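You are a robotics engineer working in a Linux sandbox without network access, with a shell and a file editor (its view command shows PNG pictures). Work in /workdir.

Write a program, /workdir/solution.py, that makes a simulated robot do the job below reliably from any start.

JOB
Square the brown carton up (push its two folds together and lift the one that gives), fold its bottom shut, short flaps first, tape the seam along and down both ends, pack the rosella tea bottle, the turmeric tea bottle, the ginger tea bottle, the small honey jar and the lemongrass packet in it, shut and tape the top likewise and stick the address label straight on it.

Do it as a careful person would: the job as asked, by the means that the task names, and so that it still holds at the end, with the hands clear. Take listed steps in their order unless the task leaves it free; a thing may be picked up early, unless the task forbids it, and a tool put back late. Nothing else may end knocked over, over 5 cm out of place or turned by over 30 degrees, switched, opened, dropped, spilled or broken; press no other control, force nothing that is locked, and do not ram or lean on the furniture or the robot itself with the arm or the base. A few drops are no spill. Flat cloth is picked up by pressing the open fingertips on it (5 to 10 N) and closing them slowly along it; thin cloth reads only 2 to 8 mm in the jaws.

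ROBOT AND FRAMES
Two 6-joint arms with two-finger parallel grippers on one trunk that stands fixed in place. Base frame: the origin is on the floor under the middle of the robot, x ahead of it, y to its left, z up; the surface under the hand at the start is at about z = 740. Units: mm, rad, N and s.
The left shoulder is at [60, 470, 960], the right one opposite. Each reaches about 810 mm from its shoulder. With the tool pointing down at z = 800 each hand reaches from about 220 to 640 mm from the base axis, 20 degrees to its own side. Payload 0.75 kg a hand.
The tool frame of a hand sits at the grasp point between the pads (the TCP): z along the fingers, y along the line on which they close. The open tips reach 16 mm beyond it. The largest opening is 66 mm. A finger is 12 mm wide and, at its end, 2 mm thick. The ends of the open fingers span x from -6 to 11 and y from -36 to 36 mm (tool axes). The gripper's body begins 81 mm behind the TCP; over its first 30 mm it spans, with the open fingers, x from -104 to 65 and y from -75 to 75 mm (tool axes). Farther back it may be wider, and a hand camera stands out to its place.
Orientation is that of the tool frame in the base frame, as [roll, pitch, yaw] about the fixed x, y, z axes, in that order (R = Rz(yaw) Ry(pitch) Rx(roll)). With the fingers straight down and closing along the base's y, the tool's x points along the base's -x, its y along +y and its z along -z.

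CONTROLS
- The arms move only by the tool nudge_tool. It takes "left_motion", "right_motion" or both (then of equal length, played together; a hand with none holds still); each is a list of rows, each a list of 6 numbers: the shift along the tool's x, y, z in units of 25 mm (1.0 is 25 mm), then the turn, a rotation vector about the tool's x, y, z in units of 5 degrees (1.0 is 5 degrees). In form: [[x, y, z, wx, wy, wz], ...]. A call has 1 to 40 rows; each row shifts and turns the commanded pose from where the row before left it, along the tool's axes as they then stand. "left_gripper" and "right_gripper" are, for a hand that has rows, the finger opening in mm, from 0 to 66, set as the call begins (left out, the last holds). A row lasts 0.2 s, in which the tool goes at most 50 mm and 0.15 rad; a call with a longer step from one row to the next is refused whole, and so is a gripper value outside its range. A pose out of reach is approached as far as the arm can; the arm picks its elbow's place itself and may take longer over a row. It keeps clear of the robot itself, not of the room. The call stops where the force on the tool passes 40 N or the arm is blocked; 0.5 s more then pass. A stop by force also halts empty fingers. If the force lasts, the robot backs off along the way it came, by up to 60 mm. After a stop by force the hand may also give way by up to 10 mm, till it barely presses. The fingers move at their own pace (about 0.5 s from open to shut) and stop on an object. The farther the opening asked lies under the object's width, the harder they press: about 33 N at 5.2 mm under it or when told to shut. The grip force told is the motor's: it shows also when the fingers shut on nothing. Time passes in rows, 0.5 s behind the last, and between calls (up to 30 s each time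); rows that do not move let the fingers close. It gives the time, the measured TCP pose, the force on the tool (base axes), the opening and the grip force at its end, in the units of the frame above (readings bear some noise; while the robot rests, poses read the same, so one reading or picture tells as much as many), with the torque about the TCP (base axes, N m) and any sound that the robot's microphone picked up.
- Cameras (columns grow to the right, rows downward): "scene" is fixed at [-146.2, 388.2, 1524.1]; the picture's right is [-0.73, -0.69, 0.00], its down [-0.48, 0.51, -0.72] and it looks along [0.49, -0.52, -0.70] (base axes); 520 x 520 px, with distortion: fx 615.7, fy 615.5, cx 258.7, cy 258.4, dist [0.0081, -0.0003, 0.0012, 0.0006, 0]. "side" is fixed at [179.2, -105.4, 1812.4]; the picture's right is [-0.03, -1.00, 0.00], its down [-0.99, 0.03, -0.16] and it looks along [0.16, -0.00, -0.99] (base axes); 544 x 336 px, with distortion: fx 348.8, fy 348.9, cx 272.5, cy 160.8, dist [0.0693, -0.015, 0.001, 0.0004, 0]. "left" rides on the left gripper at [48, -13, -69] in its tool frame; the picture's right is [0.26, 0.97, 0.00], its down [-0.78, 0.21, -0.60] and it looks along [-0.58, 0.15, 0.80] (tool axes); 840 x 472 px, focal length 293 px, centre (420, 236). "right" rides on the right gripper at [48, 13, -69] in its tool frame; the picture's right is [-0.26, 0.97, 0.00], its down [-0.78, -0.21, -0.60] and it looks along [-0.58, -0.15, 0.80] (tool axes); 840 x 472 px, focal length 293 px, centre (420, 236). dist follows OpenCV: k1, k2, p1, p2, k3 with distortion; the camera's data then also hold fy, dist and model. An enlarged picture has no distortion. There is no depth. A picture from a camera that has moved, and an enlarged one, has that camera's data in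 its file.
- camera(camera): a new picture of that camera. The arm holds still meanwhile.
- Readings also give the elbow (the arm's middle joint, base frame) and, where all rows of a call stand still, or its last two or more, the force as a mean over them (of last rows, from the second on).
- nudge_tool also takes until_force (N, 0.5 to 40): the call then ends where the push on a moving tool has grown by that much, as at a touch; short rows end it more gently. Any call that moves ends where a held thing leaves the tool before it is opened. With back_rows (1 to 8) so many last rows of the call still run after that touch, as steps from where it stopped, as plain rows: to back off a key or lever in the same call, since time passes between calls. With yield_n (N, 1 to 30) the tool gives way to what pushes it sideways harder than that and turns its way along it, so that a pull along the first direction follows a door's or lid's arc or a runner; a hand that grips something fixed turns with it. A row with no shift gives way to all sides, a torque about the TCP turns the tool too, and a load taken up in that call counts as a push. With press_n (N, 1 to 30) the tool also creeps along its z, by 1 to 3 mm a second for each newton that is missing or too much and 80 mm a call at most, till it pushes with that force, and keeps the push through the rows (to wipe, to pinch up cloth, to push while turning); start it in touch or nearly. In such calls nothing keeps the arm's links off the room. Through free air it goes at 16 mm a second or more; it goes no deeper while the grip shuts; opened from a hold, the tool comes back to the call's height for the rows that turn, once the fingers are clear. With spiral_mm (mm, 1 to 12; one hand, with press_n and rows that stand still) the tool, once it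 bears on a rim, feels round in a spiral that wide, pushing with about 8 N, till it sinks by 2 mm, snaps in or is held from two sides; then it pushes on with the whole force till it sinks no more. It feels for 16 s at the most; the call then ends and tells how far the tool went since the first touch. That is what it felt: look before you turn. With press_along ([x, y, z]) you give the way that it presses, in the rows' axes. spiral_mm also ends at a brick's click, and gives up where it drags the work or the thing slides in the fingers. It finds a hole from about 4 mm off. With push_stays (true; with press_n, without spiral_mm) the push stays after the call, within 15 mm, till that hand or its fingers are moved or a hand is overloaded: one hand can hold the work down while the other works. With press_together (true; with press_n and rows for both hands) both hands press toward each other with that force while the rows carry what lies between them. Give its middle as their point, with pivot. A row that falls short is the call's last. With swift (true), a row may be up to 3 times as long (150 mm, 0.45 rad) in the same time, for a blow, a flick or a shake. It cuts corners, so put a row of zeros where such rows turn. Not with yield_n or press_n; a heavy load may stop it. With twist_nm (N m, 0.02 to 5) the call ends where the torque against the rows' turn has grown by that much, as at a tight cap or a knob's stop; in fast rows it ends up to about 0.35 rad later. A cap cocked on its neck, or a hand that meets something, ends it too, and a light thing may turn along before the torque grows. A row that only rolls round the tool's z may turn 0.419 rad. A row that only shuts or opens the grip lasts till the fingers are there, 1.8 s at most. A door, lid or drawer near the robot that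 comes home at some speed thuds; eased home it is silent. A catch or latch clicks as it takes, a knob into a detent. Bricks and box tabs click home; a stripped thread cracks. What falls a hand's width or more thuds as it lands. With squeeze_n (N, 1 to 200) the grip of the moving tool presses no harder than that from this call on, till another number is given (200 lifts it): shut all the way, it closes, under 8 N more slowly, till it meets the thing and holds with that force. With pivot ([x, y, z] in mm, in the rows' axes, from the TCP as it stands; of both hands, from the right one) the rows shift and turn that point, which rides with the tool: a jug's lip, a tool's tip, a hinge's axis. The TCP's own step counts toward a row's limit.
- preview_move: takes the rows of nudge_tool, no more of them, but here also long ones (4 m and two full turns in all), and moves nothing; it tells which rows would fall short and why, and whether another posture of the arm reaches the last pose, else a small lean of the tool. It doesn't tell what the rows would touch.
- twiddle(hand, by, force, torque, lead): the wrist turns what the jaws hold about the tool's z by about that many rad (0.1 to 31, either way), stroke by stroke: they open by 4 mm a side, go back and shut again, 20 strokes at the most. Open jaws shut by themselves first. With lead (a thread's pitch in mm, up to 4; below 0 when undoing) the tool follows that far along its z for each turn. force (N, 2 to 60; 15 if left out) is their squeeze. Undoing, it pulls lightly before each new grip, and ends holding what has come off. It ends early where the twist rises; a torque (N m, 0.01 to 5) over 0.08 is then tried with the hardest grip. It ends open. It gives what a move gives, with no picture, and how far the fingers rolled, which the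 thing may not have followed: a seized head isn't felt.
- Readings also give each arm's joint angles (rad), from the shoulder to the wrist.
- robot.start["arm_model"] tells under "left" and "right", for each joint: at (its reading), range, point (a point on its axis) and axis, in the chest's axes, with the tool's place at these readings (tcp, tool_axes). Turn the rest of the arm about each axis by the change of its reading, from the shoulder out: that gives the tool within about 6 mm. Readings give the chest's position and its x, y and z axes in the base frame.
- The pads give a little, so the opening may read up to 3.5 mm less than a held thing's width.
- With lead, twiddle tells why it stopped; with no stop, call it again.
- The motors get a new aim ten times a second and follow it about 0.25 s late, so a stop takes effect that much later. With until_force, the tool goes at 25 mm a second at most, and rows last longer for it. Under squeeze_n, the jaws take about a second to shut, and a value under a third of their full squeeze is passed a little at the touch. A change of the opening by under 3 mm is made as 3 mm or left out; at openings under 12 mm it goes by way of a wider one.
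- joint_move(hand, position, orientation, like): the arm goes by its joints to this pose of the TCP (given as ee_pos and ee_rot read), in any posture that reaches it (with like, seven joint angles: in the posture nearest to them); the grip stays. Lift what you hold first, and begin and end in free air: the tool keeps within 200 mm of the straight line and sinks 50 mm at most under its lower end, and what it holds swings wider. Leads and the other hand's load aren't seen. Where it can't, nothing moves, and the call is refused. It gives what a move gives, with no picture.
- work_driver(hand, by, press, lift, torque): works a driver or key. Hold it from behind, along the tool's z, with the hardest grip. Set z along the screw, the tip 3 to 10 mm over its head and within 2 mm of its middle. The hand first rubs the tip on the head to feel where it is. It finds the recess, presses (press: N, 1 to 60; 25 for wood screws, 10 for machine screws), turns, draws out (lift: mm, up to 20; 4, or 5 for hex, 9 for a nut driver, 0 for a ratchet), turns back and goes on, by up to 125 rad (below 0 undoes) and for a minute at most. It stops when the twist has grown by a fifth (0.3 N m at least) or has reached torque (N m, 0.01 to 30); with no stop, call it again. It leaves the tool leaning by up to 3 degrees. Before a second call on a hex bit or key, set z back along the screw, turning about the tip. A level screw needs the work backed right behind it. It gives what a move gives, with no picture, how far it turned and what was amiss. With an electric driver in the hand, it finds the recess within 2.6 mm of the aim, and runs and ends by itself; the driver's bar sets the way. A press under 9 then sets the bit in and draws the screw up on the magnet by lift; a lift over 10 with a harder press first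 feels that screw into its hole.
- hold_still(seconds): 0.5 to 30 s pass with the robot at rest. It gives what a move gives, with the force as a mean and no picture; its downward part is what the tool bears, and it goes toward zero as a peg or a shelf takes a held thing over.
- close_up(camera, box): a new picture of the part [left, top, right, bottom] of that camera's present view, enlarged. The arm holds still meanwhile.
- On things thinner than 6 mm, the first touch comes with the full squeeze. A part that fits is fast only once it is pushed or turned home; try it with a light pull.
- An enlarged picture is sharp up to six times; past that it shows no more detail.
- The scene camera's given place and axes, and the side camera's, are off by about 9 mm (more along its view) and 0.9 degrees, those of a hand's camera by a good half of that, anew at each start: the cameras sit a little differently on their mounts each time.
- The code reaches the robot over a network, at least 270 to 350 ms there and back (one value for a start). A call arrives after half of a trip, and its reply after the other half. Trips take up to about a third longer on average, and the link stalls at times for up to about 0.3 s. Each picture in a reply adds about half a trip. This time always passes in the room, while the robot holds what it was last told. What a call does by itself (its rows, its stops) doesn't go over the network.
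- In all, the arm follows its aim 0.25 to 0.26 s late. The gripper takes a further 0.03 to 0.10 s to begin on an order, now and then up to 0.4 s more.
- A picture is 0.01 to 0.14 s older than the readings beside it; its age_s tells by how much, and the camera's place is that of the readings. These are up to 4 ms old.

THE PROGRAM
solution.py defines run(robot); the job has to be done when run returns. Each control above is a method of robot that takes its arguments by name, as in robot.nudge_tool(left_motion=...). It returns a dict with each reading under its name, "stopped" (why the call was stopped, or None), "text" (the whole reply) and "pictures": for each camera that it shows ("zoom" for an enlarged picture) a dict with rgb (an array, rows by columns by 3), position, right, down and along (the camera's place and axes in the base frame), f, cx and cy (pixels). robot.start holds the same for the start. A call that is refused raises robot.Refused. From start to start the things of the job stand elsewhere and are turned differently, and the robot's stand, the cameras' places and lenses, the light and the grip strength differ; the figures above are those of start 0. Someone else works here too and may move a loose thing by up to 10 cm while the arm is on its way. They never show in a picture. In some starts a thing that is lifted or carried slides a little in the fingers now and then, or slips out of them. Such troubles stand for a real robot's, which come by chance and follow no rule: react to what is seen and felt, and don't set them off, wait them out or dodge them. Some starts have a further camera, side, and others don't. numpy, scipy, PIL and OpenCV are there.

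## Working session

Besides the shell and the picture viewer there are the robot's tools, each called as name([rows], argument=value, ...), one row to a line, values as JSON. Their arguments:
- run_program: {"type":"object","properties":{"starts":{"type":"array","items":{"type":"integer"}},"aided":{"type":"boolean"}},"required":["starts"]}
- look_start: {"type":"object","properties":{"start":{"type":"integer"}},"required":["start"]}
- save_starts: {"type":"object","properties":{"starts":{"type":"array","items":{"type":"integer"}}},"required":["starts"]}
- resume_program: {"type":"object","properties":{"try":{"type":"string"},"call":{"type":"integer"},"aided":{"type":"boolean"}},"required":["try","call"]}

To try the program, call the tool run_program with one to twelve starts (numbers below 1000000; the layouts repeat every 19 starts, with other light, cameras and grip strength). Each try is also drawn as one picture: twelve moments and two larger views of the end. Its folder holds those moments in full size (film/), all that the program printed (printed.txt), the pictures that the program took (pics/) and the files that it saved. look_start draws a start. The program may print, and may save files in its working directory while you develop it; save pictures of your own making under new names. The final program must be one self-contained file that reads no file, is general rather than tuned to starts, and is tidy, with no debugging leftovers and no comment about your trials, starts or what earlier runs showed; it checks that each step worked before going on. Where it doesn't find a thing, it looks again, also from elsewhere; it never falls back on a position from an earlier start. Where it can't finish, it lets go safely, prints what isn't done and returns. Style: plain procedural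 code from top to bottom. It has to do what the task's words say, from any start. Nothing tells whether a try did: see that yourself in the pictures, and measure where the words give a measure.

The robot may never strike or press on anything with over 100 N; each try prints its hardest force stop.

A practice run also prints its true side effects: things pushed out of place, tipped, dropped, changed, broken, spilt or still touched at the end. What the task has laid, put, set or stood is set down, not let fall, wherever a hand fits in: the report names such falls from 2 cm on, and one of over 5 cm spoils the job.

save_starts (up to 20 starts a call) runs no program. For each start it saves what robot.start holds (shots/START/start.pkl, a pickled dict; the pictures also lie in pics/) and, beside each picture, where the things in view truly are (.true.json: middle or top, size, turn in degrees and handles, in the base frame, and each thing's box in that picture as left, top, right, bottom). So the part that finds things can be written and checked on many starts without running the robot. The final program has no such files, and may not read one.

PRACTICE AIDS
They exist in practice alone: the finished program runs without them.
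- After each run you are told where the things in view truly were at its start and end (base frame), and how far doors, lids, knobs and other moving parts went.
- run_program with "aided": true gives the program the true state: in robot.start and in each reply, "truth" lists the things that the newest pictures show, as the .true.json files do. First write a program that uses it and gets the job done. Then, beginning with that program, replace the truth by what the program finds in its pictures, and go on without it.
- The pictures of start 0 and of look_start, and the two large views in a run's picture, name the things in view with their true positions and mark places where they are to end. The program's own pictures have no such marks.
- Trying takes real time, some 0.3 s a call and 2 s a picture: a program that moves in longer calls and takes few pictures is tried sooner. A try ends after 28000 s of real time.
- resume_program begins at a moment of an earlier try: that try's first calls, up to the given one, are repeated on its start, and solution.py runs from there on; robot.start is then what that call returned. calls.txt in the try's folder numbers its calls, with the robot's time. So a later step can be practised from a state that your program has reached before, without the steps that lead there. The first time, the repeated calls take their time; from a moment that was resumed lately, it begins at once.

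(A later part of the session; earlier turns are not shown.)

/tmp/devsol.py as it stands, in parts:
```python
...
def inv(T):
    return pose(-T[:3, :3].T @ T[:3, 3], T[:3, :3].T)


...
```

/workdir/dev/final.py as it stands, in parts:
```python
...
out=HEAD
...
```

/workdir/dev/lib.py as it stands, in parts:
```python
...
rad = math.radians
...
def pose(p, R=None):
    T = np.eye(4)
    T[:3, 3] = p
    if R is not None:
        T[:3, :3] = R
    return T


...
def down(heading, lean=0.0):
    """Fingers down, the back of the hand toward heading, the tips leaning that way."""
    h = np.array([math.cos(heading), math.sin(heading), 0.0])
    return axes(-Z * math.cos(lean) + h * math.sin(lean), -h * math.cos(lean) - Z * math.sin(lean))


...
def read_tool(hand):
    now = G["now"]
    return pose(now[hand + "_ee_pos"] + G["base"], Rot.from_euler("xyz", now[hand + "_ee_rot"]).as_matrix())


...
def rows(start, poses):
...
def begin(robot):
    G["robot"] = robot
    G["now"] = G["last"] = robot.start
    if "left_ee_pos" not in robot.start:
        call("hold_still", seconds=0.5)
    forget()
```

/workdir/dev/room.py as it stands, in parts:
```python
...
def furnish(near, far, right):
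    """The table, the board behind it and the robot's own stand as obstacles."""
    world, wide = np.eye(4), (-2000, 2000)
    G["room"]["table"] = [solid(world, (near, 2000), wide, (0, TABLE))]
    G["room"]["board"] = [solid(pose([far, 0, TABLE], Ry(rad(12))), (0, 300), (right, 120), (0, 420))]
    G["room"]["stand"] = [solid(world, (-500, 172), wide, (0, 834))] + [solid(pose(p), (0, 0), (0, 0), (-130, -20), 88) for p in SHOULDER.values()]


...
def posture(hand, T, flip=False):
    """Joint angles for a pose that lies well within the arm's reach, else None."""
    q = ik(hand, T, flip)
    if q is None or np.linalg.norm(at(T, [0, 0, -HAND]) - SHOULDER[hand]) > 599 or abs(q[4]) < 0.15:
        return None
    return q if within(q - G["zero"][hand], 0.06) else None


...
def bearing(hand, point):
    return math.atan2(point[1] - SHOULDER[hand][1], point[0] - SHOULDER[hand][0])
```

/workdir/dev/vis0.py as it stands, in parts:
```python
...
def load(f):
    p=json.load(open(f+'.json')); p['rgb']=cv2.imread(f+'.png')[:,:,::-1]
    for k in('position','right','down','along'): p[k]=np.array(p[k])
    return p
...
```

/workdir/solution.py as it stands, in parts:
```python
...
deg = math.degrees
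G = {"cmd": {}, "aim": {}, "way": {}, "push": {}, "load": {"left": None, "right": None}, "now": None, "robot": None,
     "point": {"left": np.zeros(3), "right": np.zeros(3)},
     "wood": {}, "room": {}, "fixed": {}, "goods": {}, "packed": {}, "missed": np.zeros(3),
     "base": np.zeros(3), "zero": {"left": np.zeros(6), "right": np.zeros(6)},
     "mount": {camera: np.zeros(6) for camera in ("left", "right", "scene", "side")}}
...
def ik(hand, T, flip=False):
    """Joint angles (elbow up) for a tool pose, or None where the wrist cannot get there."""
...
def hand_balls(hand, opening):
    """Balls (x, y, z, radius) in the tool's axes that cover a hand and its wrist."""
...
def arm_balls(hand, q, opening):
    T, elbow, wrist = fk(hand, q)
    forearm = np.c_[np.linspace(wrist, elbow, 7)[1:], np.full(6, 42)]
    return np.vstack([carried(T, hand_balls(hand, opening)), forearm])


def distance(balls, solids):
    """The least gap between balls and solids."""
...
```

```bash
cd /workdir/dev; sed -n '/^def slots\|^def pack\|^def pack_plan/,$p' s5.py | head -300; grep -n "^def " s5.py; cat mkres.py | head -60; cat kp.py | head -40
```

```text
def packing_plan(name, T, S, D):
    """The right hand's grip on a good that stands in frame T and its free way up and over the berth S; None if there is none."""
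    solids, width, lean = obstacles(name, "table"), width_of(name), deg(math.acos(-D[2, 2]))
    top, load = G["carton"]["B"][2, 3] + 88, carried(inv(D), good_balls(name))
    over = raised(S @ D, top - S[2, 3])
    for P in grips("right", name, (lean,), T)[:6]:
        for more in (0, 8, 16, 24):
            up = raised(P @ pose([0, 0, 0], Ry(rad(-more))), top - TABLE)
            path = between("right", raised(P, 60), up, 4) + between("right", up, over, 14)[1:]
            if room_for("right", path, width, solids, load) > 6:
                return P, path
    return None


def hand_over_spots(name, S, D):
    """Free spots from which the right hand can pack a good, even if that comes to stand a little off."""
    middle, present = at(G["carton"]["B"], [190, 110, 0]), G["goods"][name][:3, 3]
    spots = free_spots(name, (215, 480), (-10, 140), lambda p: 0.5 * np.linalg.norm((p - middle)[:2]) + 30 * (np.linalg.norm(p - present) < 16))
    if name == "packet":
        spots = [pose(T[:3, 3], Rz(bearing("right", T[:3, 3]) + rad(turn))) for T in spots[::5] for turn in (0, 20, -20)]
    sure, tight = [], []
    for T in spots if name == "packet" else spots[::5]:
        if len(sure) < 40 and packing_plan(name, T, S, D):
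            found = sure if all(packing_plan(name, shifted(T, d), S, D) for d in ([6, 9, 0], [-6, -6, 0])) else tight
            found += [pose(T[:3, 3], Rz(rad(turn)) @ T[:3, :3]) for turn in ((0, 180) if name == "packet" else (0, -45, 45, -90, 90))]
    return sure, tight


def rename(a, b):
    """Swap the names of two bottles."""
    A, B = G["goods"][a], G["goods"][b]
    stand_good(a, B)
    stand_good(b, A)


def put_in(name, S, D, plan):
    """Carry a good into the carton with the right hand and see that it stands there."""
    rest("left")
    P, path = plan
    G["goods"][name] = pose(G["goods"][name][:3, 3], P[:3, :3] @ D[:3, :3].T)
    note("pack", name, show_frame(G["goods"][name]))  #D
    inward = -0.3 * BERTHS[name][0] * G["carton"]["B"][:3, 0]
    carry("right", name, P, path, S, 66 if name == "packet" else width_of(name) + 9, inward)
    stand_good(name, pose(S[:3, 3], Rz(heading_of(S))))
    G["packed"][name] = G["goods"].pop(name)
    if name in look_inside():
        print(f"The {name.split()[0]} was let go in the carton but is not seen standing there.")


def pack_good(name):
    """One step toward packing a good: it is put in, brought to the right hand, or what hinders that is stood aside."""
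    lean, alike = BERTHS[name][4], [n for n in G["goods"] if n.split()[0] == name.split()[0]]
    rename(name, min(alike, key=lambda n: G["goods"][n][1, 3] - 1000 * bool(grips("left", n) or grips("right", n, (lean,)))))
    berths = [berth_for(name, lean + more) for more in (0, 6)]
    berths = [(S, D) for room, S, D in berths if room >= min(4, berths[0][0])]
    for S, D in berths:
        plan = packing_plan(name, G["goods"][name], S, D)
        if plan:
            return put_in(name, S, D, plan)
    start = G["goods"][name][:3, 3]
    if grips("left", name):
        for S, D in berths:
            sure, tight = hand_over_spots(name, S, D)
            plan = transfer_plan(name, sure) or transfer_plan(name, tight)
            note("spots", len(sure), len(tight))  #D
            if plan:
                return transfer(name, plan)
        name = min(G["goods"], key=lambda n: 240 if n == name else np.linalg.norm(G["goods"][n][:2, 3] - [300, 60]))
    stand_aside(name, (190, 390), lambda p: -0.1 * np.linalg.norm(p - start))


def look_inside():
    """Measure the carton and the goods in it; returns the names of those that are not seen where they were put."""
    before, unseen = G["carton"]["B"], []
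    views, B = look_at_carton(10, out=60)[:2], G["carton"]["B"]
    for name, T in G["packed"].items():
        T, kind = B @ inv(before) @ T, name.split()[0]
        spots = spots_of(views, kind, *(T[:2, 3:] + [-70, 71]), 3, T[2, 3])
        score, seen = next(((s, S) for s, S in spots if np.linalg.norm((S - T)[:2, 3]) < 25), (0, T))
        seen = pose([*seen[:2, 3], T[2, 3]], seen[:3, :3])
        stand_good(name, pinned(views, kind, seen)[0] if score > 0.33 else T)
        G["packed"][name] = G["goods"].pop(name)
        note("inside", name, round(score, 2), at(inv(B), G["packed"][name][:3, 3])[:2]); audit_packed(name, G["packed"][name])  #D
        unseen += [name] * int(score < 0.17)
    return unseen


def pack():
    """Spread the long flaps and pack the goods, the low ones first."""
    centre_carton()
    for peak in (76, 84):
        if max(G["carton"]["flaps"][:2]) > -22:
            spread_flaps(peak)
            rest("left")
            look_at_carton(12, 25)
    for _ in range(25):
        if not G["goods"]:
            return
        look_for_goods()
        make_room()
        try:
            pack_good(min(G["goods"], key=list(BERTHS).index))
        except Trouble as why:
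            report(why)
            withdraw(*[hand for hand in SIDES if tool(hand)[2, 3] < 960])
            look_inside()
    raise Trouble("the goods cannot all be packed")
13:def roll_pose(C, turn, back=0):
19:def clamp(stations, back=0, squeeze=8, **options):
29:def roll_over():
47:def turn_over():
64:def berth_for(name, lean):
82:def packing_plan(name, T, S, D):
96:def hand_over_spots(name, S, D):
110:def rename(a, b):
117:def put_in(name, S, D, plan):
131:def pack_good(name):
153:def look_inside():
169:def pack():
#!/usr/bin/env python3
"""mkres.py run start call -> res.py holding the program's state after that call of that try"""
import sys,pickle,base64,glob,zlib
run,start,n=map(int,sys.argv[1:4])
d=glob.glob(f'/workdir/runs/{run:03d}_start{start}')[0]
R=pickle.load(open(d+'/rec.pkl','rb'))
total=len(open(d+'/calls.txt').read().strip().splitlines())
i=next(k for k,r in enumerate(R) if r['n']==n)
print(d,'calls',total,'last n',R[-1]['n'],R[i]['name'],'-> resume at call',n+total-R[-1]['n'])
assert 'G' in R[i], [r['n'] for r in R[max(0,i-5):i+6] if 'G' in r]
now=next((r['reply'] for r in R[i::-1] if 'left_ee_pos' in r['reply']),None)
tr={t['name']:dict(t,n=r['n']) for r in R[:i+1] for t in r['reply'].get('truth',[])}
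open('/workdir/dev/res.py','w').write(f'''
def begin(robot):
    import base64,zlib
    g,now,tr=pickle.loads(zlib.decompress(base64.b64decode({base64.b64encode(zlib.compress(pickle.dumps((R[i]['G'],now,tr))))!r})))
    G.update(g); G["robot"]=robot; G["last"]=robot.start; G["now"]=robot.start if "left_ee_pos" in robot.start else now
    TRUTH.update(tr); G["n"]={n+total-R[-1]['n']}
''')
"""load the program's modules and the kept views of a try"""
import sys,pickle,glob,os,time
_M='lib cam cal see room find'.split()+[os.path.basename(f)[:-3] for f in sorted(glob.glob('/workdir/dev/s[0-9].py'))]
for _f in _M: exec(compile(open(f'/workdir/dev/{_f}.py').read(),_f,'exec'))
np.set_printoptions(precision=2,suppress=True,linewidth=200)
def note(*a): print(*[round(float(x),2) if isinstance(x,(float,np.floating)) else x for x in a])
keep=st=cs=audit_goods=audit_carton=lambda *a,**k:0
def show_frame(T): return f"({T[0,3]:.1f},{T[1,3]:.1f},{deg(math.atan2(-T[0,1],T[1,1])):.1f})"
def rdir(run,start): return glob.glob(f'/workdir/runs/{run:03d}_start{start}')[0]
def kept(run,start,tag=None):
    K=pickle.load(open(rdir(run,start)+'/kept.pkl','rb'))
    for k in K: k['dir']=rdir(run,start)
    return [k for k in K if tag is None or k['tag'].startswith(tag)]
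import functools
@functools.lru_cache(None)
def picfiles(d):
    ns=[r['n'] for r in pickle.load(open(d+'/rec.pkl','rb')) if r['name'] in('camera','close_up')]
    fs=sorted(glob.glob(d+'/pics/*.png'),key=lambda f:int(os.path.basename(f).split('_')[0]))
    return dict(zip(ns[::-1],fs[::-1]))
def use(k):
    G.update(pickle.loads(pickle.dumps(k['G']))); vs=[]
    for v in k['views']:
        vs.append(dict(v,rgb=cv2.imread(picfiles(k['dir'])[int(v['file'].split('_')[0])])[:,:,::-1].copy()))
    return vs
def show(ims,c=3,f='/tmp/a.png'):
    ims=[i if i.dtype==np.uint8 else (np.clip(i,0,1)*255).astype(np.uint8) for i in ims]
    h=max(i.shape[0] for i in ims); w=max(i.shape[1] for i in ims)
    ims=[np.pad(i if i.ndim==3 else np.dstack([i]*3),((0,h-i.shape[0]),(0,w-i.shape[1]),(0,0))) for i in ims]
    c=min(c,len(ims)); ims+=[ims[0]*0]*(-len(ims)%c)
    cv2.imwrite(f,np.vstack([np.hstack(ims[i:i+c]) for i in range(0,len(ims),c)])[:,:,::-1])
def outline(v,parts,col=(0,255,0)):
    im=v['rgb'].copy() if 'im' not in v else v['im']
    for p in parts: cv2.polylines(im,[cv2.convexHull((project(v,p)*8).astype(np.int32))],True,col,1,cv2.LINE_AA,3)
    return im
truth=lambda *a,**k:None
```

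```bash
cd /workdir/runs/121_start149; ls pics | tail -30; ls film; cat /workdir/dev/build.sh; cat /workdir/dev/e66.py
```

```text
962_zoom.json
962_zoom.png
963_zoom.json
963_zoom.png
968_zoom.json
968_zoom.png
969_zoom.json
969_zoom.png
970_left.json
970_left.png
971_right.json
971_right.png
976_left.json
976_left.png
982_right.json
982_right.png
986_right.json
986_right.png
987_zoom.json
987_zoom.png
988_zoom.json
988_zoom.png
993_zoom.json
993_zoom.png
994_zoom.json
994_zoom.png
995_left.json
995_left.png
996_right.json
996_right.png
00_0s.png
01_66s.png
02_119s.png
03_205s.png
04_317s.png
05_448s.png
06_687s.png
07_893s.png
08_1105s.png
09_1360s.png
10_1589s.png
11_1896s.png
#!/bin/sh
# usage: build.sh [res.py] exp.py  -> solution.py (dev build)
cd /workdir/dev; cat lib.py cam.py cal.py see.py room.py find.py s[0-9].py dbg.py "$@" tail.py > ../solution.py; python3 -m py_compile ../solution.py
_begin = begin
def begin(robot):
    _begin(robot); G["until"] = 1
```

View /workdir/runs/121_start149/film.png

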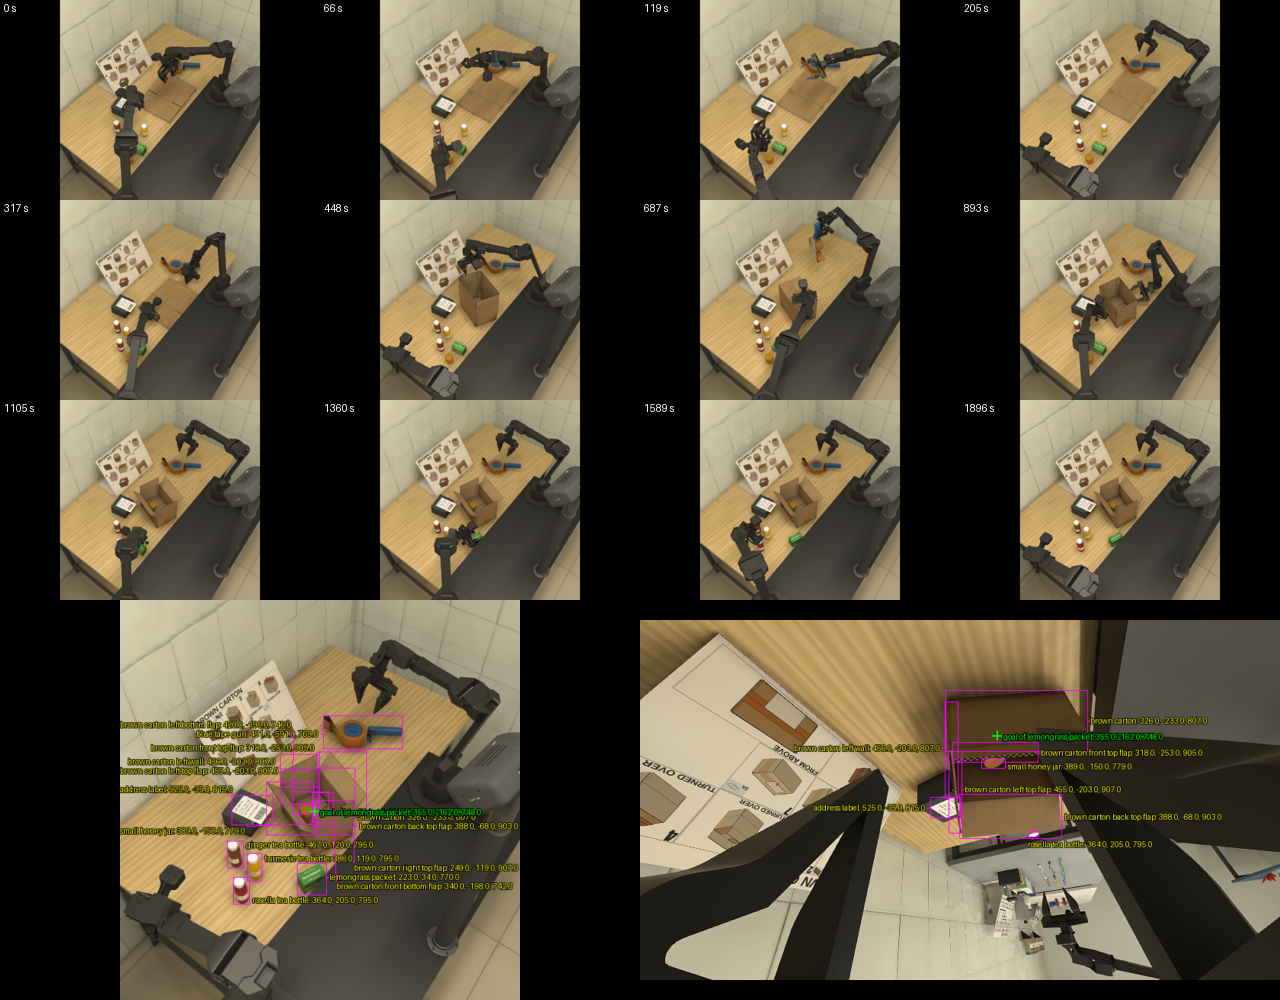

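```bash
cd /workdir/runs/121_start149; cat > /tmp/p.py <<'E'
import json,glob,os,numpy as np
np.set_printoptions(precision=2,suppress=True,linewidth=200)
fs=sorted(glob.glob('pics/*_left.json'),key=lambda f:int(os.path.basename(f).split('_')[0]))
Rc=np.array([[0.26,0.97,0],[-0.78,0.21,-0.6],[-0.58,0.15,0.8]]).T; pc=np.array([48,-13,-69])
for f in fs:
    n=int(os.path.basename(f).split('_')[0])
    if n<440: continue
    j=json.load(open(f))
    if n==441 or f==fs[-1]: print(j)
    R=np.array([j['right'],j['down'],j['along']]).T@np.linalg.inv(Rc); p=np.array(j['position'])-R@pc
    if p[2]<930: print(n,p.round(0),'z',R[:,2],'x',R[:,0])
E
python3 /tmp/p.py; awk 'NR>=470 && NR<=640{printf "%s:%s ",$1,substr($4,1,4)}' calls.txt
```

```text
524 [271. 230. 830.] z [ 0.02  0.01 -1.  ] x [-0.81  0.58 -0.01]
532 [287.  51. 885.] z [ 0.02  0.01 -1.  ] x [0.57 0.81 0.03]
598 [267. 144. 826.] z [ 0.02  0.01 -1.  ] x [-0.99 -0.07 -0.02]
607 [275.  79. 822.] z [ 0.02  0.01 -1.  ] x [-0.4  -0.91 -0.01]
655 [216.  35. 820.] z [-0.3  -0.66 -0.69] x [ 0.31  0.61 -0.72]
771 [217.  34. 821.] z [-0.3  -0.66 -0.69] x [ 0.31  0.61 -0.72]
842 [217.  35. 824.] z [-0.3  -0.67 -0.68] x [ 0.3   0.61 -0.72]
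952 [215.  35. 825.] z [-0.3  -0.66 -0.69] x [ 0.31  0.61 -0.72]
976 [214.  36. 823.] z [-0.3  -0.66 -0.69] x [ 0.31  0.61 -0.72]
1001 [215.  35. 823.] z [-0.3  -0.66 -0.68] x [ 0.31  0.61 -0.72]
1070 [217.  36. 824.] z [-0.3  -0.66 -0.69] x [ 0.31  0.61 -0.72]
{'position': [334.7, 496.1, 1047.6], 'right': [0.9213, 0.383, -0.0678], 'down': [0.2727, -0.5118, 0.8146], 'along': [0.2772, -0.769, -0.576], 'f': 293.3, 'cx': 420.0, 'cy': 236.0, 'age_s': 0.086}
470:came 471:came 472:join 473:join 474:nudg 475:came 476:nudg 477:nudg 478:nudg 479:nudg 480:nudg 481:clos 482:clos 483:came 484:nudg 485:nudg 486:nudg 487:nudg 488:nudg 489:nudg 490:nudg 491:nudg 492:nudg 493:nudg 494:nudg 495:nudg 496:join 497:join 498:clos 499:clos 500:came 501:came 502:join 503:join 504:join 505:nudg 506:nudg 507:came 508:nudg 509:nudg 510:nudg 511:nudg 512:nudg 513:clos 514:clos 515:came 516:nudg 517:nudg 518:nudg 519:nudg 520:nudg 521:nudg 522:nudg 523:nudg 524:nudg 525:nudg 526:nudg 527:nudg 528:nudg 529:nudg 530:nudg 531:join 532:came 533:join 534:join 535:came 536:clos 537:clos 538:join 539:clos 540:clos 541:came 542:came 543:nudg 544:join 545:join 546:nudg 547:came 548:nudg 549:nudg 550:nudg 551:nudg 552:nudg 553:clos 554:clos 555:came 556:nudg 557:nudg 558:nudg 559:nudg 560:nudg 561:nudg 562:nudg 563:nudg 564:nudg 565:nudg 566:nudg 567:join 568:join 569:clos 570:clos 571:came 572:came 573:nudg 574:join 575:join 576:join 577:nudg 578:nudg 579:nudg 580:came 581:nudg 582:join 583:join 584:join 585:came 586:join 587:join 588:came 589:clos 590:clos 591:join 592:clos 593:clos 594:came 595:came 596:nudg 597:join 598:join 599:nudg 600:nudg 601:nudg 602:came 603:nudg 604:nudg 605:nudg 606:join 607:join 608:came 609:join 610:join 611:came 612:clos 613:clos 614:nudg 615:join 616:join 617:join 618:clos 619:clos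 620:came 621:came 622:nudg 623:join 624:join 625:nudg 626:nudg 627:join 628:join 629:came 630:join 631:join 632:came 633:clos 634:clos 635:nudg 636:join 637:join 638:join 639:clos 640:clos 
```

```bash
cd /workdir/dev; cat > e_prev.py <<'E'


def run(robot):
    import pickle
    begin(robot)
    rng = np.random.default_rng(1); out = []
    furnish(175, 560, -480)
    for i in range(140):
        hand = "left" if i % 4 else "right"
        p = np.array([rng.uniform(180, 235), rng.uniform(-10, 300) if hand == "left" else rng.uniform(-60, 60), 890])
        R = down(bearing(hand, p) + rad(rng.uniform(-120, 120)), rad(rng.choice([0, 0, 12, 24, 36, 48])))
        ps = [pose(p - Z * 3 * k, R) for k in range(39)]
        if any(posture(hand, T) is None for T in ps): continue
        try:
            r = robot.preview_move(**{hand + "_motion": rows(read_tool(hand), ps)})
        except robot.Refused as why:
            print("refused", why); continue
        out.append((hand, ps, r["text"]))
        if len(out) < 5: print(r["text"][:700])
    pickle.dump(out, open("prev.pkl", "wb"))
E
cat lib.py room.py e_prev.py > ../solution.py; python3 -m py_compile ../solution.py; head -3 ../runs/121_start149/calls.txt
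```

```text
1 1.8 s joint_move
2 3.3 s joint_move
3 10.2 s nudge_tool
```

resume_program(try="121_start149", call=1)

```text
start 149: the program ran to its end; ended at 50 s after 134 calls; force stops 0; side effects: none; picture: runs/122_start149/film.png
truly, at the start (base frame, mm): brown carton middle [379.0, -233.0, 742.0], turned -87.0 degrees; rosella tea bottle middle [364.0, 205.0, 795.0], turned -175.0 degrees; brown carton inside top [319.0, -237.0, 818.0], turned -87.0 degrees; turmeric tea bottle middle [313.0, 37.0, 795.0], turned -179.0 degrees; ginger tea bottle middle [467.0, 120.0, 795.0], turned 148.0 degrees; small honey jar middle [272.0, 233.0, 772.0], turned 99.0 degrees; lemongrass packet middle [268.0, 146.0, 770.0], turned 6.0 degrees; address label middle [525.0, -35.0, 815.0], turned -81.0 degrees; label feeder middle [551.0, -31.0, 777.0], turned -81.0 degrees; brown carton left bottom flap middle [277.0, -204.0, 748.0], turned to 0.0 degrees (shut 90.0, open 0.0); brown carton left wall middle [377.0, -198.0, 748.0], turned to 2.0 degrees (shut 90.0, open 0.0); brown carton front bottom flap middle [275.0, -239.0, 742.0], turned to 0.0 degrees (shut 90.0, open 0.0); brown carton left top flap middle [477.0, -193.0, 748.0], turned to 0.0 degrees (shut 90.0, open 0.0); brown carton back bottom flap middle [284.0, -389.0, 751.0], turned to 0.0 degrees (shut 90.0, open 0.0); brown carton front top flap middle [483.0, -228.0, 742.0], turned to 0.0 degrees (shut 90.0, open 0.0); brown carton back wall middle [387.0, -383.0, 751.0], turned to 178.0 degrees (shut 90.0, open 0.0)
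truly, at the end (base frame, mm): brown carton middle [379.0, -233.0, 742.0], turned -87.0 degrees; rosella tea bottle middle [364.0, 205.0, 795.0], turned -175.0 degrees; brown carton inside top [319.0, -237.0, 818.0], turned -87.0 degrees; turmeric tea bottle middle [313.0, 37.0, 795.0], turned -179.0 degrees; ginger tea bottle middle [467.0, 120.0, 795.0], turned 148.0 degrees; small honey jar middle [272.0, 233.0, 772.0], turned 99.0 degrees; lemongrass packet middle [268.0, 146.0, 770.0], turned 6.0 degrees; address label middle [525.0, -35.0, 815.0], turned -81.0 degrees; brown carton left bottom flap middle [277.0, -204.0, 748.0], turned to 0.0 degrees (shut 90.0, open 0.0); brown carton left wall middle [377.0, -198.0, 748.0], turned to 2.0 degrees (shut 90.0, open 0.0); brown carton front bottom flap middle [275.0, -239.0, 742.0], turned to 0.0 degrees (shut 90.0, open 0.0); brown carton left top flap middle [477.0, -193.0, 748.0], turned to 0.0 degrees (shut 90.0, open 0.0); brown carton back bottom flap middle [284.0, -389.0, 751.0], turned to 0.0 degrees (shut 90.0, open 0.0); brown carton front top flap middle [483.0, -228.0, 742.0], turned to 0.0 degrees (shut 90.0, open 0.0); brown carton back wall middle [387.0, -383.0, 751.0], turned to 178.0 degrees (shut 90.0, open 0.0); label feeder middle [551.0, -31.0, 777.0], turned -81.0 degrees
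truly, parts that move: brown carton left bottom flap turns from 90 (shut) to 0 (open) degrees: 0 at the start, 0 to 0 on the way, 0 at the end; brown carton left wall turns from 90 (shut) to 0 (open) degrees: 2 at the start, 2 to 2 on the way, 2 at the end; brown carton front bottom flap turns from 90 (shut) to 0 (open) degrees: 0 at the start, 0 to 0 on the way, 0 at the end; brown carton left top flap turns from 90 (shut) to 0 (open) degrees: 0 at the start, 0 to 0 on the way, 0 at the end; brown carton back bottom flap turns from 90 (shut) to 0 (open) degrees: 0 at the start, 0 to 0 on the way, 0 at the end; brown carton front top flap turns from 90 (shut) to 0 (open) degrees: 0 at the start, 0 to 0 on the way, 0 at the end; brown carton back wall turns from 90 (shut) to 0 (open) degrees: 178 at the start, 178 to 178 on the way, 178 at the end
right hand would fall short: row 25, 26, 27, 28, 29, 30, 31, 32, 33, 34, 35, 36, 37, 38, 39 (row 25: the arm would meet the robot's body; short by 4.0 mm and 0.0 rad; no clear posture reaches the last pose from here)
left hand would fall short: row 21, 22, 23, 24, 25, 26, 27, 28, 29, 30, 31, 32, 33, 34, 35, 36, 37, 38, 39 (row 21: the arm would meet the robot's body; short by 3.0 mm and 0.0 rad; no clear posture reaches the last pose from here)
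every row is in reach
left hand would fall short: row 28, 29, 30, 31, 32, 33, 34, 35, 36, 37, 38, 39 (row 28: the arm would meet the robot's body; short by 5.0 mm and 0.0 rad; no clear posture reaches the last pose from here; it does with the tool turned by [0.0, 0.524, 0.0] rad about the base axes)
```

```bash
cd /workdir/dev; cp bak121/solution_final.py ../solution.py; cat > /tmp/q.py <<'E'
import sys,re; sys.path.insert(0,'/workdir/dev')
exec(open('/workdir/dev/kp.py').read())
furnish(175,560,-480)
O=pickle.load(open('/workdir/runs/122_start149/prev.pkl','rb'))
S=G['room']['stand'][:1]; L=[]
for hand,ps,t in O:
    m=re.search(r'\(row (\d+): ([^;]*)',t)
    k=int(m.group(1))-1 if m else 38
    b=arm_balls(hand,ik(hand,ps[k]),66); ds=[distance(x[None],S) for x in b]; i=int(np.argmin(ds))
    hb=hand_balls(hand,66)
    L.append((bool(m),k==0,round(ds[i],1),hand,k,ps[k][:3,3].round(),round(deg(math.acos(-ps[k][2,2]))),hb[i] if i<len(hb) else 'arm',b[i].round(),m and m.group(2)[:20]))
for l in sorted(L,key=lambda l:l[:3]): print(*l)
E
python3 /tmp/q.py
```

```text
False False -6.4 left 38 [228. 186. 776.] 12 [ 51. -13. -82.  18.] [166. 156. 846.  18.] None
False False -6.4 right 38 [231.  20. 776.] 12 [ 51.  13. -82.  18.] [167.  45. 846.  18.] None
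False False 0.9 left 38 [190. 113. 776.] 24 [-4.92 34.1  13.    2.1 ] [175.  81. 766.   2.] None
False False 1.6 left 38 [232. 191. 776.] 0 [ 15.14 -48.7  -60.    16.7 ] [190. 162. 836.  17.] None
False False 1.7 left 38 [195.  79. 776.] 36 [ -4.92 -34.1   13.     2.1 ] [176. 110. 768.   2.] None
False False 2.8 left 38 [193.  70. 776.] 48 [ -4.92 -34.1   13.     2.1 ] [177. 102. 771.   2.] None
False False 2.9 left 38 [220. 158. 776.] 48 [-15.14 -48.7  -60.    16.7 ] [192. 210. 827.  17.] None
False False 4.8 left 38 [211. 110. 776.] 0 [ 15.14  48.7  -60.    16.7 ] [193. 158. 836.  17.] None
False False 6.0 left 38 [213. 257. 776.] 0 [ 51. -13. -82.  18.] [163. 243. 858.  18.] None
False False 7.1 right 38 [227. -33. 776.] 0 [ 51.  13. -82.  18.] [179. -11. 858.  18.] None
False False 7.4 left 38 [215.   4. 776.] 0 [-15.14 -48.7  -60.    16.7 ] [196.  52. 836.  17.] None
False False 8.5 right 38 [226. -52. 776.] 12 [-15.14  48.7  -60.    16.7 ] [197. -92. 838.  17.] None
False False 9.2 right 38 [227.  43. 776.] 0 [-15.14  48.7  -60.    16.7 ] [198.   2. 836.  17.] None
False False 10.6 left 38 [225. 294. 776.] 48 [-15.14 -48.7  -60.    16.7 ] [199. 348. 827.  17.] None
False False 11.0 right 38 [213. -29. 776.] 24 [-15.14  48.7  -60.    16.7 ] [199. -77. 837.  17.] None
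False False 11.4 left 38 [224.  49. 776.] 0 [-15.14 -48.7  -60.    16.7 ] [200.  94. 836.  17.] None
False False 12.1 left 38 [235.  71. 776.] 0 [ 51. -13. -82.  18.] [190.  44. 858.  18.] None
False False 14.7 left 38 [203. 160. 776.] 48 [ -4.92 -34.1   13.     2.1 ] [189. 194. 771.   2.] None
False False 18.1 left 38 [214.  26. 776.] 48 [ -4.92 -34.1   13.     2.1 ] [192.  55. 771.   2.] None
False False 20.3 left 38 [209. 180. 776.] 36 [ -4.92 -34.1   13.     2.1 ] [194. 212. 768.   2.] None
False False 22.5 left 38 [220. 259. 776.] 48 [ -4.92 -34.1   13.     2.1 ] [197. 287. 771.   2.] None
False False 26.4 left 38 [216. 178. 776.] 36 [ -4.92 -34.1   13.     2.1 ] [201. 211. 768.   2.] None
False False 27.9 left 38 [214. 145. 776.] 24 [ -4.92 -34.1   13.     2.1 ] [202. 178. 766.   2.] None
False False 32.5 left 38 [228. 120. 776.] 48 [ -4.92 -34.1   13.     2.1 ] [207. 149. 771.   2.] None
True False -14.0 left 23 [225. 202. 821.] 48 [ 51. -13. -82.  18.] [134. 172. 838.  18.] the arm would meet t
True False -14.0 left 23 [224. 198. 821.] 48 [ 51. -13. -82.  18.] [142. 148. 838.  18.] the arm would meet t
True False -14.0 left 23 [230. 198. 821.] 48 [ 51. -13. -82.  18.] [135. 204. 838.  18.] the arm would meet t
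True False -14.0 right 23 [226. -53. 821.] 48 [ 51.  13. -82.  18.] [ 146. -106.  838.   18.] the arm would meet t
True False -12.8 left 35 [234. 184. 785.] 24 [ 51. -13. -82.  18.] [153. 188. 839.  18.] the arm would meet t
True False -12.6 left 29 [233. 226. 803.] 36 [ 51. -13. -82.  18.] [143. 220. 839.  18.] the arm would meet t
True False -10.1 right 17 [189.  56. 839.] 0 [-4.92 34.1  13.    2.1 ] [156.  67. 826.   2.] the arm would meet t
True False -8.7 left 21 [202.  82. 827.] 48 [  9.54  40.7  -20.     8.7 ] [172. 116. 833.   9.] the arm would meet t
True False -8.0 right 16 [184.  56. 842.] 24 [ 4.92 34.1  13.    2.1 ] [150.  59. 828.   2.] the arm would meet t
True False -8.0 right 21 [216.  54. 827.] 48 [ 51.  13. -82.  18.] [132.   6. 844.  18.] the arm would meet t
True False -7.8 left 16 [181.  15. 842.] 12 [  4.92 -34.1   13.     2.1 ] [162.  44. 828.   2.] the arm would meet t
True False -7.8 left 16 [187. 110. 842.] 12 [  4.92 -34.1   13.     2.1 ] [156. 123. 828.   2.] the arm would meet t
True False -7.5 right 16 [194.  32. 842.] 36 [ 4.92 34.1  13.    2.1 ] [163.  16. 829.   2.] the arm would meet t
True False -7.5 right 16 [191.  59. 842.] 36 [ 4.92 34.1  13.    2.1 ] [166.  36. 829.   2.] the arm would meet t
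True False -7.5 right 16 [185.  56. 842.] 36 [ 4.92 34.1  13.    2.1 ] [159.  33. 829.   2.] the arm would meet t
True False -7.4 left 27 [210.  92. 809.] 36 [ 12.06  44.3  -38.    12.3 ] [177. 136. 833.  12.] the arm would meet t
True False -7.1 left 16 [183.  44. 842.] 0 [ -4.92 -34.1   13.     2.1 ] [160.  70. 829.   2.] the arm would meet t
True False -7.1 left 16 [181.  10. 842.] 0 [-4.92 34.1  13.    2.1 ] [165.  41. 829.   2.] the arm would meet t
True False -7.1 left 16 [183.  56. 842.] 0 [ -4.92 -34.1   13.     2.1 ] [167.  86. 829.   2.] the arm would meet t
True False -7.1 left 16 [184.  74. 842.] 0 [ -4.92 -34.1   13.     2.1 ] [160.  50. 829.   2.] the arm would meet t
True False -7.1 left 16 [193. 143. 842.] 0 [ -4.92 -34.1   13.     2.1 ] [165. 123. 829.   2.] the arm would meet t
True False -7.1 left 16 [190. 140. 842.] 0 [ -4.92 -34.1   13.     2.1 ] [155. 140. 829.   2.] the arm would meet t
True False -7.1 left 16 [186. 138. 842.] 0 [  4.92 -34.1   13.     2.1 ] [162. 113. 829.   2.] the arm would meet t
True False -7.1 left 16 [189.  86. 842.] 0 [ -4.92 -34.1   13.     2.1 ] [161.  67. 829.   2.] the arm would meet t
True False -6.8 right 16 [201.  27. 842.] 0 [-4.92 34.1  13.    2.1 ] [167.  19. 829.   2.] the arm would meet t
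True False -6.6 left 27 [223. 235. 809.] 36 [ 51. -13. -82.  18.] [135. 212. 845.  18.] the arm would meet t
True False -6.5 left 35 [210.  56. 785.] 12 [ 15.14 -48.7  -60.    16.7 ] [180.   9. 841.  17.] the arm would meet t
True False -6.4 left 20 [197. 121. 830.] 48 [  9.54  40.7  -20.     8.7 ] [169. 158. 836.   9.] the arm would meet t
True False -6.4 right 20 [187.  28. 830.] 48 [  9.54 -40.7  -20.     8.7 ] [166. -13. 836.   9.] the arm would meet t
True False -6.4 right 20 [196.  56. 830.] 48 [  9.54  40.7  -20.     8.7 ] [163.  87. 836.   9.] the arm would meet t
True False -6.3 left 22 [205. 172. 824.] 36 [  9.54  40.7  -20.     8.7 ] [174. 205. 835.   9.] the arm would meet t
True False -5.9 left 16 [186. 112. 842.] 0 [ -4.92 -34.1   13.     2.1 ] [168. 142. 829.   2.] the arm would meet t
True False -5.7 right 16 [198.   5. 842.] 0 [ 4.92 34.1  13.    2.1 ] [168.  23. 829.   2.] the arm would meet t
True False -5.4 right 16 [186. -36. 842.] 0 [ 4.92 34.1  13.    2.1 ] [169.  -6. 829.   2.] the arm would meet t
True False -5.4 left 16 [197. 169. 842.] 0 [ 4.92 34.1  13.    2.1 ] [169. 188. 829.   2.] the arm would meet t
True False -5.4 right 25 [230. -48. 815.] 36 [ 12.06  44.3  -38.    12.3 ] [177. -34. 839.  12.] the arm would meet t
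True False -5.1 left 21 [195.  78. 827.] 36 [  9.54  40.7  -20.     8.7 ] [171. 116. 838.   9.] the arm would meet t
True False -5.1 left 21 [211. 121. 827.] 36 [  9.54  40.7  -20.     8.7 ] [172. 144. 838.   9.] the arm would meet t
True False -5.0 left 15 [194. 228. 845.] 24 [  4.92 -34.1   13.     2.1 ] [167. 250. 831.   2.] the arm would meet t
True False -5.0 left 15 [196. 233. 845.] 24 [  4.92 -34.1   13.     2.1 ] [166. 249. 831.   2.] the arm would meet t
True False -5.0 left 15 [190. 199. 845.] 24 [  4.92 -34.1   13.     2.1 ] [166. 175. 831.   2.] the arm would meet t
True False -5.0 left 15 [195. 211. 845.] 24 [  4.92 -34.1   13.     2.1 ] [169. 232. 831.   2.] the arm would meet t
True False -4.8 left 15 [193. 251. 845.] 12 [  4.92 -34.1   13.     2.1 ] [159. 250. 831.   2.] the arm would meet t
True False -4.8 left 15 [185. 176. 845.] 12 [  4.92 -34.1   13.     2.1 ] [158. 197. 831.   2.] the arm would meet t
True False -4.6 right 24 [208.  54. 818.] 36 [ 12.06 -44.3  -38.    12.3 ] [168.  17. 842.  12.] the arm would meet t
True False -4.5 left 15 [200. 129. 845.] 36 [  4.92 -34.1   13.     2.1 ] [166. 131. 832.   2.] the arm would meet t
True False -4.5 left 15 [184.  42. 845.] 36 [  4.92 -34.1   13.     2.1 ] [154.  59. 832.   2.] the arm would meet t
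True False -4.5 left 15 [190. 184. 845.] 36 [  4.92 -34.1   13.     2.1 ] [164. 207. 832.   2.] the arm would meet t
True False -4.5 left 19 [204.  28. 833.] 24 [ 7.58 37.9  -6.    5.9 ] [172.  51. 835.   6.] the arm would meet t
True False -4.5 left 15 [196. 284. 845.] 36 [ 4.92 34.1  13.    2.1 ] [169. 305. 832.   2.] the arm would meet t
True False -4.5 left 15 [182.  18. 845.] 36 [  4.92 -34.1   13.     2.1 ] [159.  44. 832.   2.] the arm would meet t
True False -4.5 left 15 [197. 149. 845.] 36 [  4.92 -34.1   13.     2.1 ] [167. 165. 832.   2.] the arm would meet t
True False -4.2 right 24 [200.  -3. 818.] 12 [  9.54 -40.7  -20.     8.7 ] [176. -38. 836.   9.] the arm would meet t
True False -4.1 left 28 [213. 240. 806.] 12 [ 12.06 -44.3  -38.    12.3 ] [177. 208. 841.  12.] the arm would meet t
True False -4.1 right 31 [232. -57. 797.] 24 [ 15.14 -48.7  -60.    16.7 ] [177. -86. 846.  17.] the arm would meet t
True False -4.1 left 15 [181. 246. 845.] 0 [ -4.92 -34.1   13.     2.1 ] [169. 278. 832.   2.] the arm would meet t
True False -4.1 left 15 [189. 213. 845.] 0 [ -4.92 -34.1   13.     2.1 ] [155. 208. 832.   2.] the arm would meet t
True False -4.0 left 15 [204. 186. 845.] 12 [  4.92 -34.1   13.     2.1 ] [170. 189. 831.   2.] the arm would meet t
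True False -3.5 right 17 [188.  -2. 839.] 36 [-4.92 34.1  13.    2.1 ] [171. -34. 831.   2.] the arm would meet t
True False -3.5 left 19 [206. 110. 833.] 48 [  7.58 -37.9   -6.     5.9 ] [174.  87. 831.   6.] the arm would meet t
True False -3.5 left 34 [234.  43. 788.] 12 [ 15.14 -48.7  -60.    16.7 ] [181.  24. 844.  17.] the arm would meet t
True False -3.5 left 18 [200. 162. 836.] 36 [ 7.58 37.9  -6.    5.9 ] [170. 186. 836.   6.] the arm would meet t
True False -3.4 left 15 [183. 189. 845.] 12 [ 4.92 34.1  13.    2.1 ] [171. 221. 831.   2.] the arm would meet t
True False -3.3 right 22 [217.  -7. 824.] 24 [  9.54  40.7  -20.     8.7 ] [175.   5. 838.   9.] the arm would meet t
True False -3.1 left 16 [183. 247. 842.] 36 [ 6.04 35.7   5.    3.7 ] [172. 281. 834.   4.] the arm would meet t
True False -2.9 left 21 [191.  71. 827.] 12 [  7.58 -37.9   -6.     5.9 ] [175.  36. 831.   6.] the arm would meet t
True False -2.9 left 17 [197. 113. 839.] 24 [ 6.04 35.7   5.    3.7 ] [173. 139. 832.   4.] the arm would meet t
True False -2.9 left 21 [202. 155. 827.] 0 [ -7.58 -37.9   -6.     5.9 ] [175. 183. 833.   6.] the arm would meet t
True False -2.7 right 16 [201.  58. 842.] 24 [ 6.04 35.7   5.    3.7 ] [171.  77. 835.   4.] the arm would meet t
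True False -2.6 left 27 [212.  -2. 809.] 12 [ 12.06 -44.3  -38.    12.3 ] [173. -31. 844.  12.] the arm would meet t
True False -2.6 left 23 [215. 108. 821.] 12 [  9.54 -40.7  -20.     8.7 ] [176. 125. 839.   9.] the arm would meet t
True False -2.6 left 16 [208.  -5. 842.] 24 [  6.04 -35.7    5.     3.7 ] [172. -11. 835.   4.] the arm would meet t
True False -2.6 left 36 [203. 137. 782.] 0 [ 15.14  48.7  -60.    16.7 ] [184. 184. 842.  17.] the arm would meet t
True False -2.3 right 35 [204.  22. 785.] 0 [ 15.14 -48.7  -60.    16.7 ] [181. -24. 845.  17.] the arm would meet t
True False -2.2 left 16 [195.  -8. 842.] 12 [  4.92 -34.1   13.     2.1 ] [172. -33. 828.   2.] the arm would meet t
True False -1.9 right 15 [206. -49. 845.] 24 [ 4.92 34.1  13.    2.1 ] [172. -56. 831.   2.] the arm would meet t
True False -1.8 left 30 [214. 231. 800.] 0 [ 12.06 -44.3  -38.    12.3 ] [182. 198. 838.  12.] the arm would meet t
True False -1.8 right 16 [188.  26. 842.] 12 [ 6.04 35.7   5.    3.7 ] [170.  57. 836.   4.] the arm would meet t
True False -1.8 left 19 [212. 290. 833.] 12 [  7.58 -37.9   -6.     5.9 ] [175. 278. 837.   6.] the arm would meet t
True False -1.7 left 16 [199. 159. 842.] 36 [ -4.92 -34.1   13.     2.1 ] [168. 177. 834.   2.] the arm would meet t
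True False -1.6 left 21 [214.  68. 827.] 24 [ -7.58 -37.9   -6.     5.9 ] [176.  65. 836.   6.] the arm would meet t
True False -1.5 left 20 [201. 120. 830.] 0 [  7.58 -37.9   -6.     5.9 ] [176.  91. 836.   6.] the arm would meet t
True False -1.4 left 15 [195. 140. 845.] 36 [ 4.92 34.1  13.    2.1 ] [173. 166. 832.   2.] the arm would meet t
True False -1.4 left 16 [182. 240. 842.] 24 [ 6.04 35.7   5.    3.7 ] [174. 275. 835.   4.] the arm would meet t
True False -1.4 right 34 [234. -60. 788.] 12 [ 15.14  48.7  -60.    16.7 ] [184. -35. 844.  17.] the arm would meet t
True False -1.3 left 25 [224. 265. 815.] 24 [ 12.06  44.3  -38.    12.3 ] [174. 277. 845.  12.] the arm would meet t
True False -1.2 left 25 [220. 249. 815.] 12 [ -9.54 -40.7  -20.     8.7 ] [179. 256. 837.   9.] the arm would meet t
True False -1.1 left 16 [181.  80. 842.] 0 [  4.92 -34.1   13.     2.1 ] [173.  46. 829.   2.] the arm would meet t
True False -1.0 right 22 [197.  -6. 824.] 12 [  9.54 -40.7  -20.     8.7 ] [174. -42. 842.   9.] the arm would meet t
True False -0.9 right 29 [218.  40. 803.] 0 [ 12.06  44.3  -38.    12.3 ] [181.  67. 841.  12.] the arm would meet t
True False -0.9 left 26 [220. 240. 812.] 12 [ -9.54 -40.7  -20.     8.7 ] [180. 249. 834.   9.] the arm would meet t
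True False -0.8 left 26 [222.  -2. 812.] 12 [  9.54 -40.7  -20.     8.7 ] [180.   7. 830.   9.] the arm would meet t
True False -0.7 left 16 [208. 233. 842.] 0 [ -6.04 -35.7    5.     3.7 ] [172. 238. 837.   4.] the arm would meet t
True False -0.4 left 23 [217.  53. 821.] 48 [ 12.06 -44.3  -38.    12.3 ] [183.  99. 837.  12.] the arm would meet t
True False -0.2 left 17 [203.  23. 839.] 0 [  6.04 -35.7    5.     3.7 ] [175.  -0. 834.   4.] the arm would meet t
True False -0.2 left 23 [203. 134. 821.] 0 [  9.54  40.7  -20.     8.7 ] [177. 166. 841.   9.] the arm would meet t
True False 0.1 right 16 [184.  -1. 842.] 0 [ 6.04 35.7   5.    3.7 ] [174.  33. 837.   4.] the arm would meet t
True False 0.1 left 21 [210. 130. 827.] 0 [ 7.58 37.9  -6.    5.9 ] [178. 152. 833.   6.] the arm would meet t
True False 0.3 left 18 [210. 163. 836.] 12 [  6.04 -35.7    5.     3.7 ] [176. 152. 830.   4.] the arm would meet t
True False 0.3 right 35 [215.   7. 785.] 0 [-15.14  48.7  -60.    16.7 ] [185. -33. 845.  17.] the arm would meet t
True False 0.5 left 22 [201.  88. 824.] 0 [  7.58 -37.9   -6.     5.9 ] [178.  57. 830.   6.] the arm would meet t
True False 0.5 left 28 [225. 135. 806.] 0 [-12.06 -44.3  -38.    12.3 ] [180. 145. 844.  12.] the arm would meet t
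True False 0.9 left 36 [231. 246. 782.] 0 [ 15.14  48.7  -60.    16.7 ] [188. 274. 842.  17.] the arm would meet t
True False 1.2 left 34 [222. 153. 788.] 0 [-15.14 -48.7  -60.    16.7 ] [183. 186. 848.  17.] the arm would meet t
True False 1.8 left 22 [215. 240. 824.] 0 [ 7.58 37.9  -6.    5.9 ] [180. 255. 830.   6.] the arm would meet t
True False 2.0 left 34 [211. 168. 788.] 12 [-12.06 -44.3  -38.    12.3 ] [186. 205. 828.  12.] the arm would meet t
True False 2.7 left 29 [208. 223. 803.] 24 [ -9.54 -40.7  -20.     8.7 ] [183. 256. 825.   9.] the arm would meet t
True False 2.7 left 33 [232.  38. 791.] 0 [ 12.06 -44.3  -38.    12.3 ] [187.  31. 829.  12.] the arm would meet t
True False 3.6 right 36 [221. -45. 782.] 12 [-15.14  48.7  -60.    16.7 ] [190. -82. 844.  17.] the arm would meet t
True False 4.4 left 34 [229. 120. 788.] 12 [-15.14 -48.7  -60.    16.7 ] [186. 143. 850.  17.] the arm would meet t
```

```bash
cd /workdir/dev; for f in lib cam cal see room find s1 s2 s3 s4 s5 s6; do cmp $f.py bak121/$f.py; done; grep -n "room_for\|approach(" s[2-6].py | cut -c1-170; grep -n '"base"' cal.py | cut -c1-170
sed -i 's/range(140)/range(60)/; s/    furnish(175, 560, -480)/    furnish(175, 560, -480)\n    set_grip("left", 30); set_grip("right", 30)/; s/rng.uniform(180, 235)/rng.uniform(175, 215)/' e_prev.py; cat lib.py room.py e_prev.py > ../solution.py; python3 -m py_compile ../solution.py
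```

```text
s2.py:79:        room = min(distance(np.vstack([tube_balls(C, 0) for C in path]), fixtures()), room_for("left", [pinch_pose(C) for C in path], 4, fixtures()))
s2.py:93:                room = min(room_for("left", left[-1:], 0, solids), room_for("right", right[-1:], 0, solids),
s2.py:95:                           room_for("left", [pinch_pose(lying_frame(shifted(F, [0, -10, 0]), -4), 25, back) for back in (0, 50)], 36, solids) + 10)
s2.py:109:    return min(distance(flat_balls(F0), solids) + 4, room_for("left", left[:4], 0, solids), room_for("right", right[:4], 0, solids))
s2.py:168:    D = max(holds_, key=lambda D: min(8, room_for("right", [C @ D for C in [F] + leg], 66, obstacles("table", "flat"))))
s2.py:252:        go("right", next((T for T in poses if room_for("right", [T], 66, G["room"]["board"]) > 20), poses[-1]), 66)
s4.py:99:    if room_for("right", slide_path(G["gun"], GUN_STAND, math.pi), 22, []) < 0:
s4.py:114:        if room_for("right", slide_path(GUN_STAND, end, math.pi), 22, []) > 0:
s4.py:163:    rooms = [min(15, room_for("right", [raised(path[0], 50)] + path, 36, obstacles("gun", "table"))) for path in paths]
s4.py:174:        return min(plan[1], room_for("right", plan[2], 60, obstacles("gun", "table")), 2 * room_for("right", plan[2][:1], 60, G["room"]["gun"][:-1]))
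s4.py:196:        plans.append((abs(lean) / 5 + abs(swivel) + drag / 100, room_for("right", across, 22, obstacles("gun", "table"), load), path))
s4.py:233:            room = room_for("right", slide_path(K, GUN_STAND, math.pi), 60, G["room"]["carton"])
s4.py:310:        if room_for("right", [over_seam(B, -138, z, pitch) for z in (-51, 8)], 22, G["room"]["board"], butt) > 12:
s4.py:331:    pitch = next((p for p in (60, 56, 52) if room_for("right", [over_seam(B, 143, 20, p)], 22, []) > 0), 48)
s5.py:76:                hand = room_for("right", [raised(S @ D, h) for h in (0, 30, 60, 90)], width_of(name) + 10, solids)
s5.py:91:            if room_for("right", path, width, solids, load) > 6:
s6.py:32:            room = room_for("left", laying_path(label_place(), askew, side), 0, solids) + 12
s6.py:34:                free = min(12, room, room_for("left", peel_path(G["label"], slope, askew, side), 24, solids) + 8)
s6.py:86:    if (abs(T[1, 3]) > 4 or abs(heading_of(T)) > rad(2.5)) and room_for("left", straight, 0, obstacles("table", "label")) > -20:
63:    G["base"] = G["base"] - Z * max(np.arange(-15, 15, 0.25), key=lambda rise: np.exp(-(heights - rise) ** 2 / 18).sum())
```

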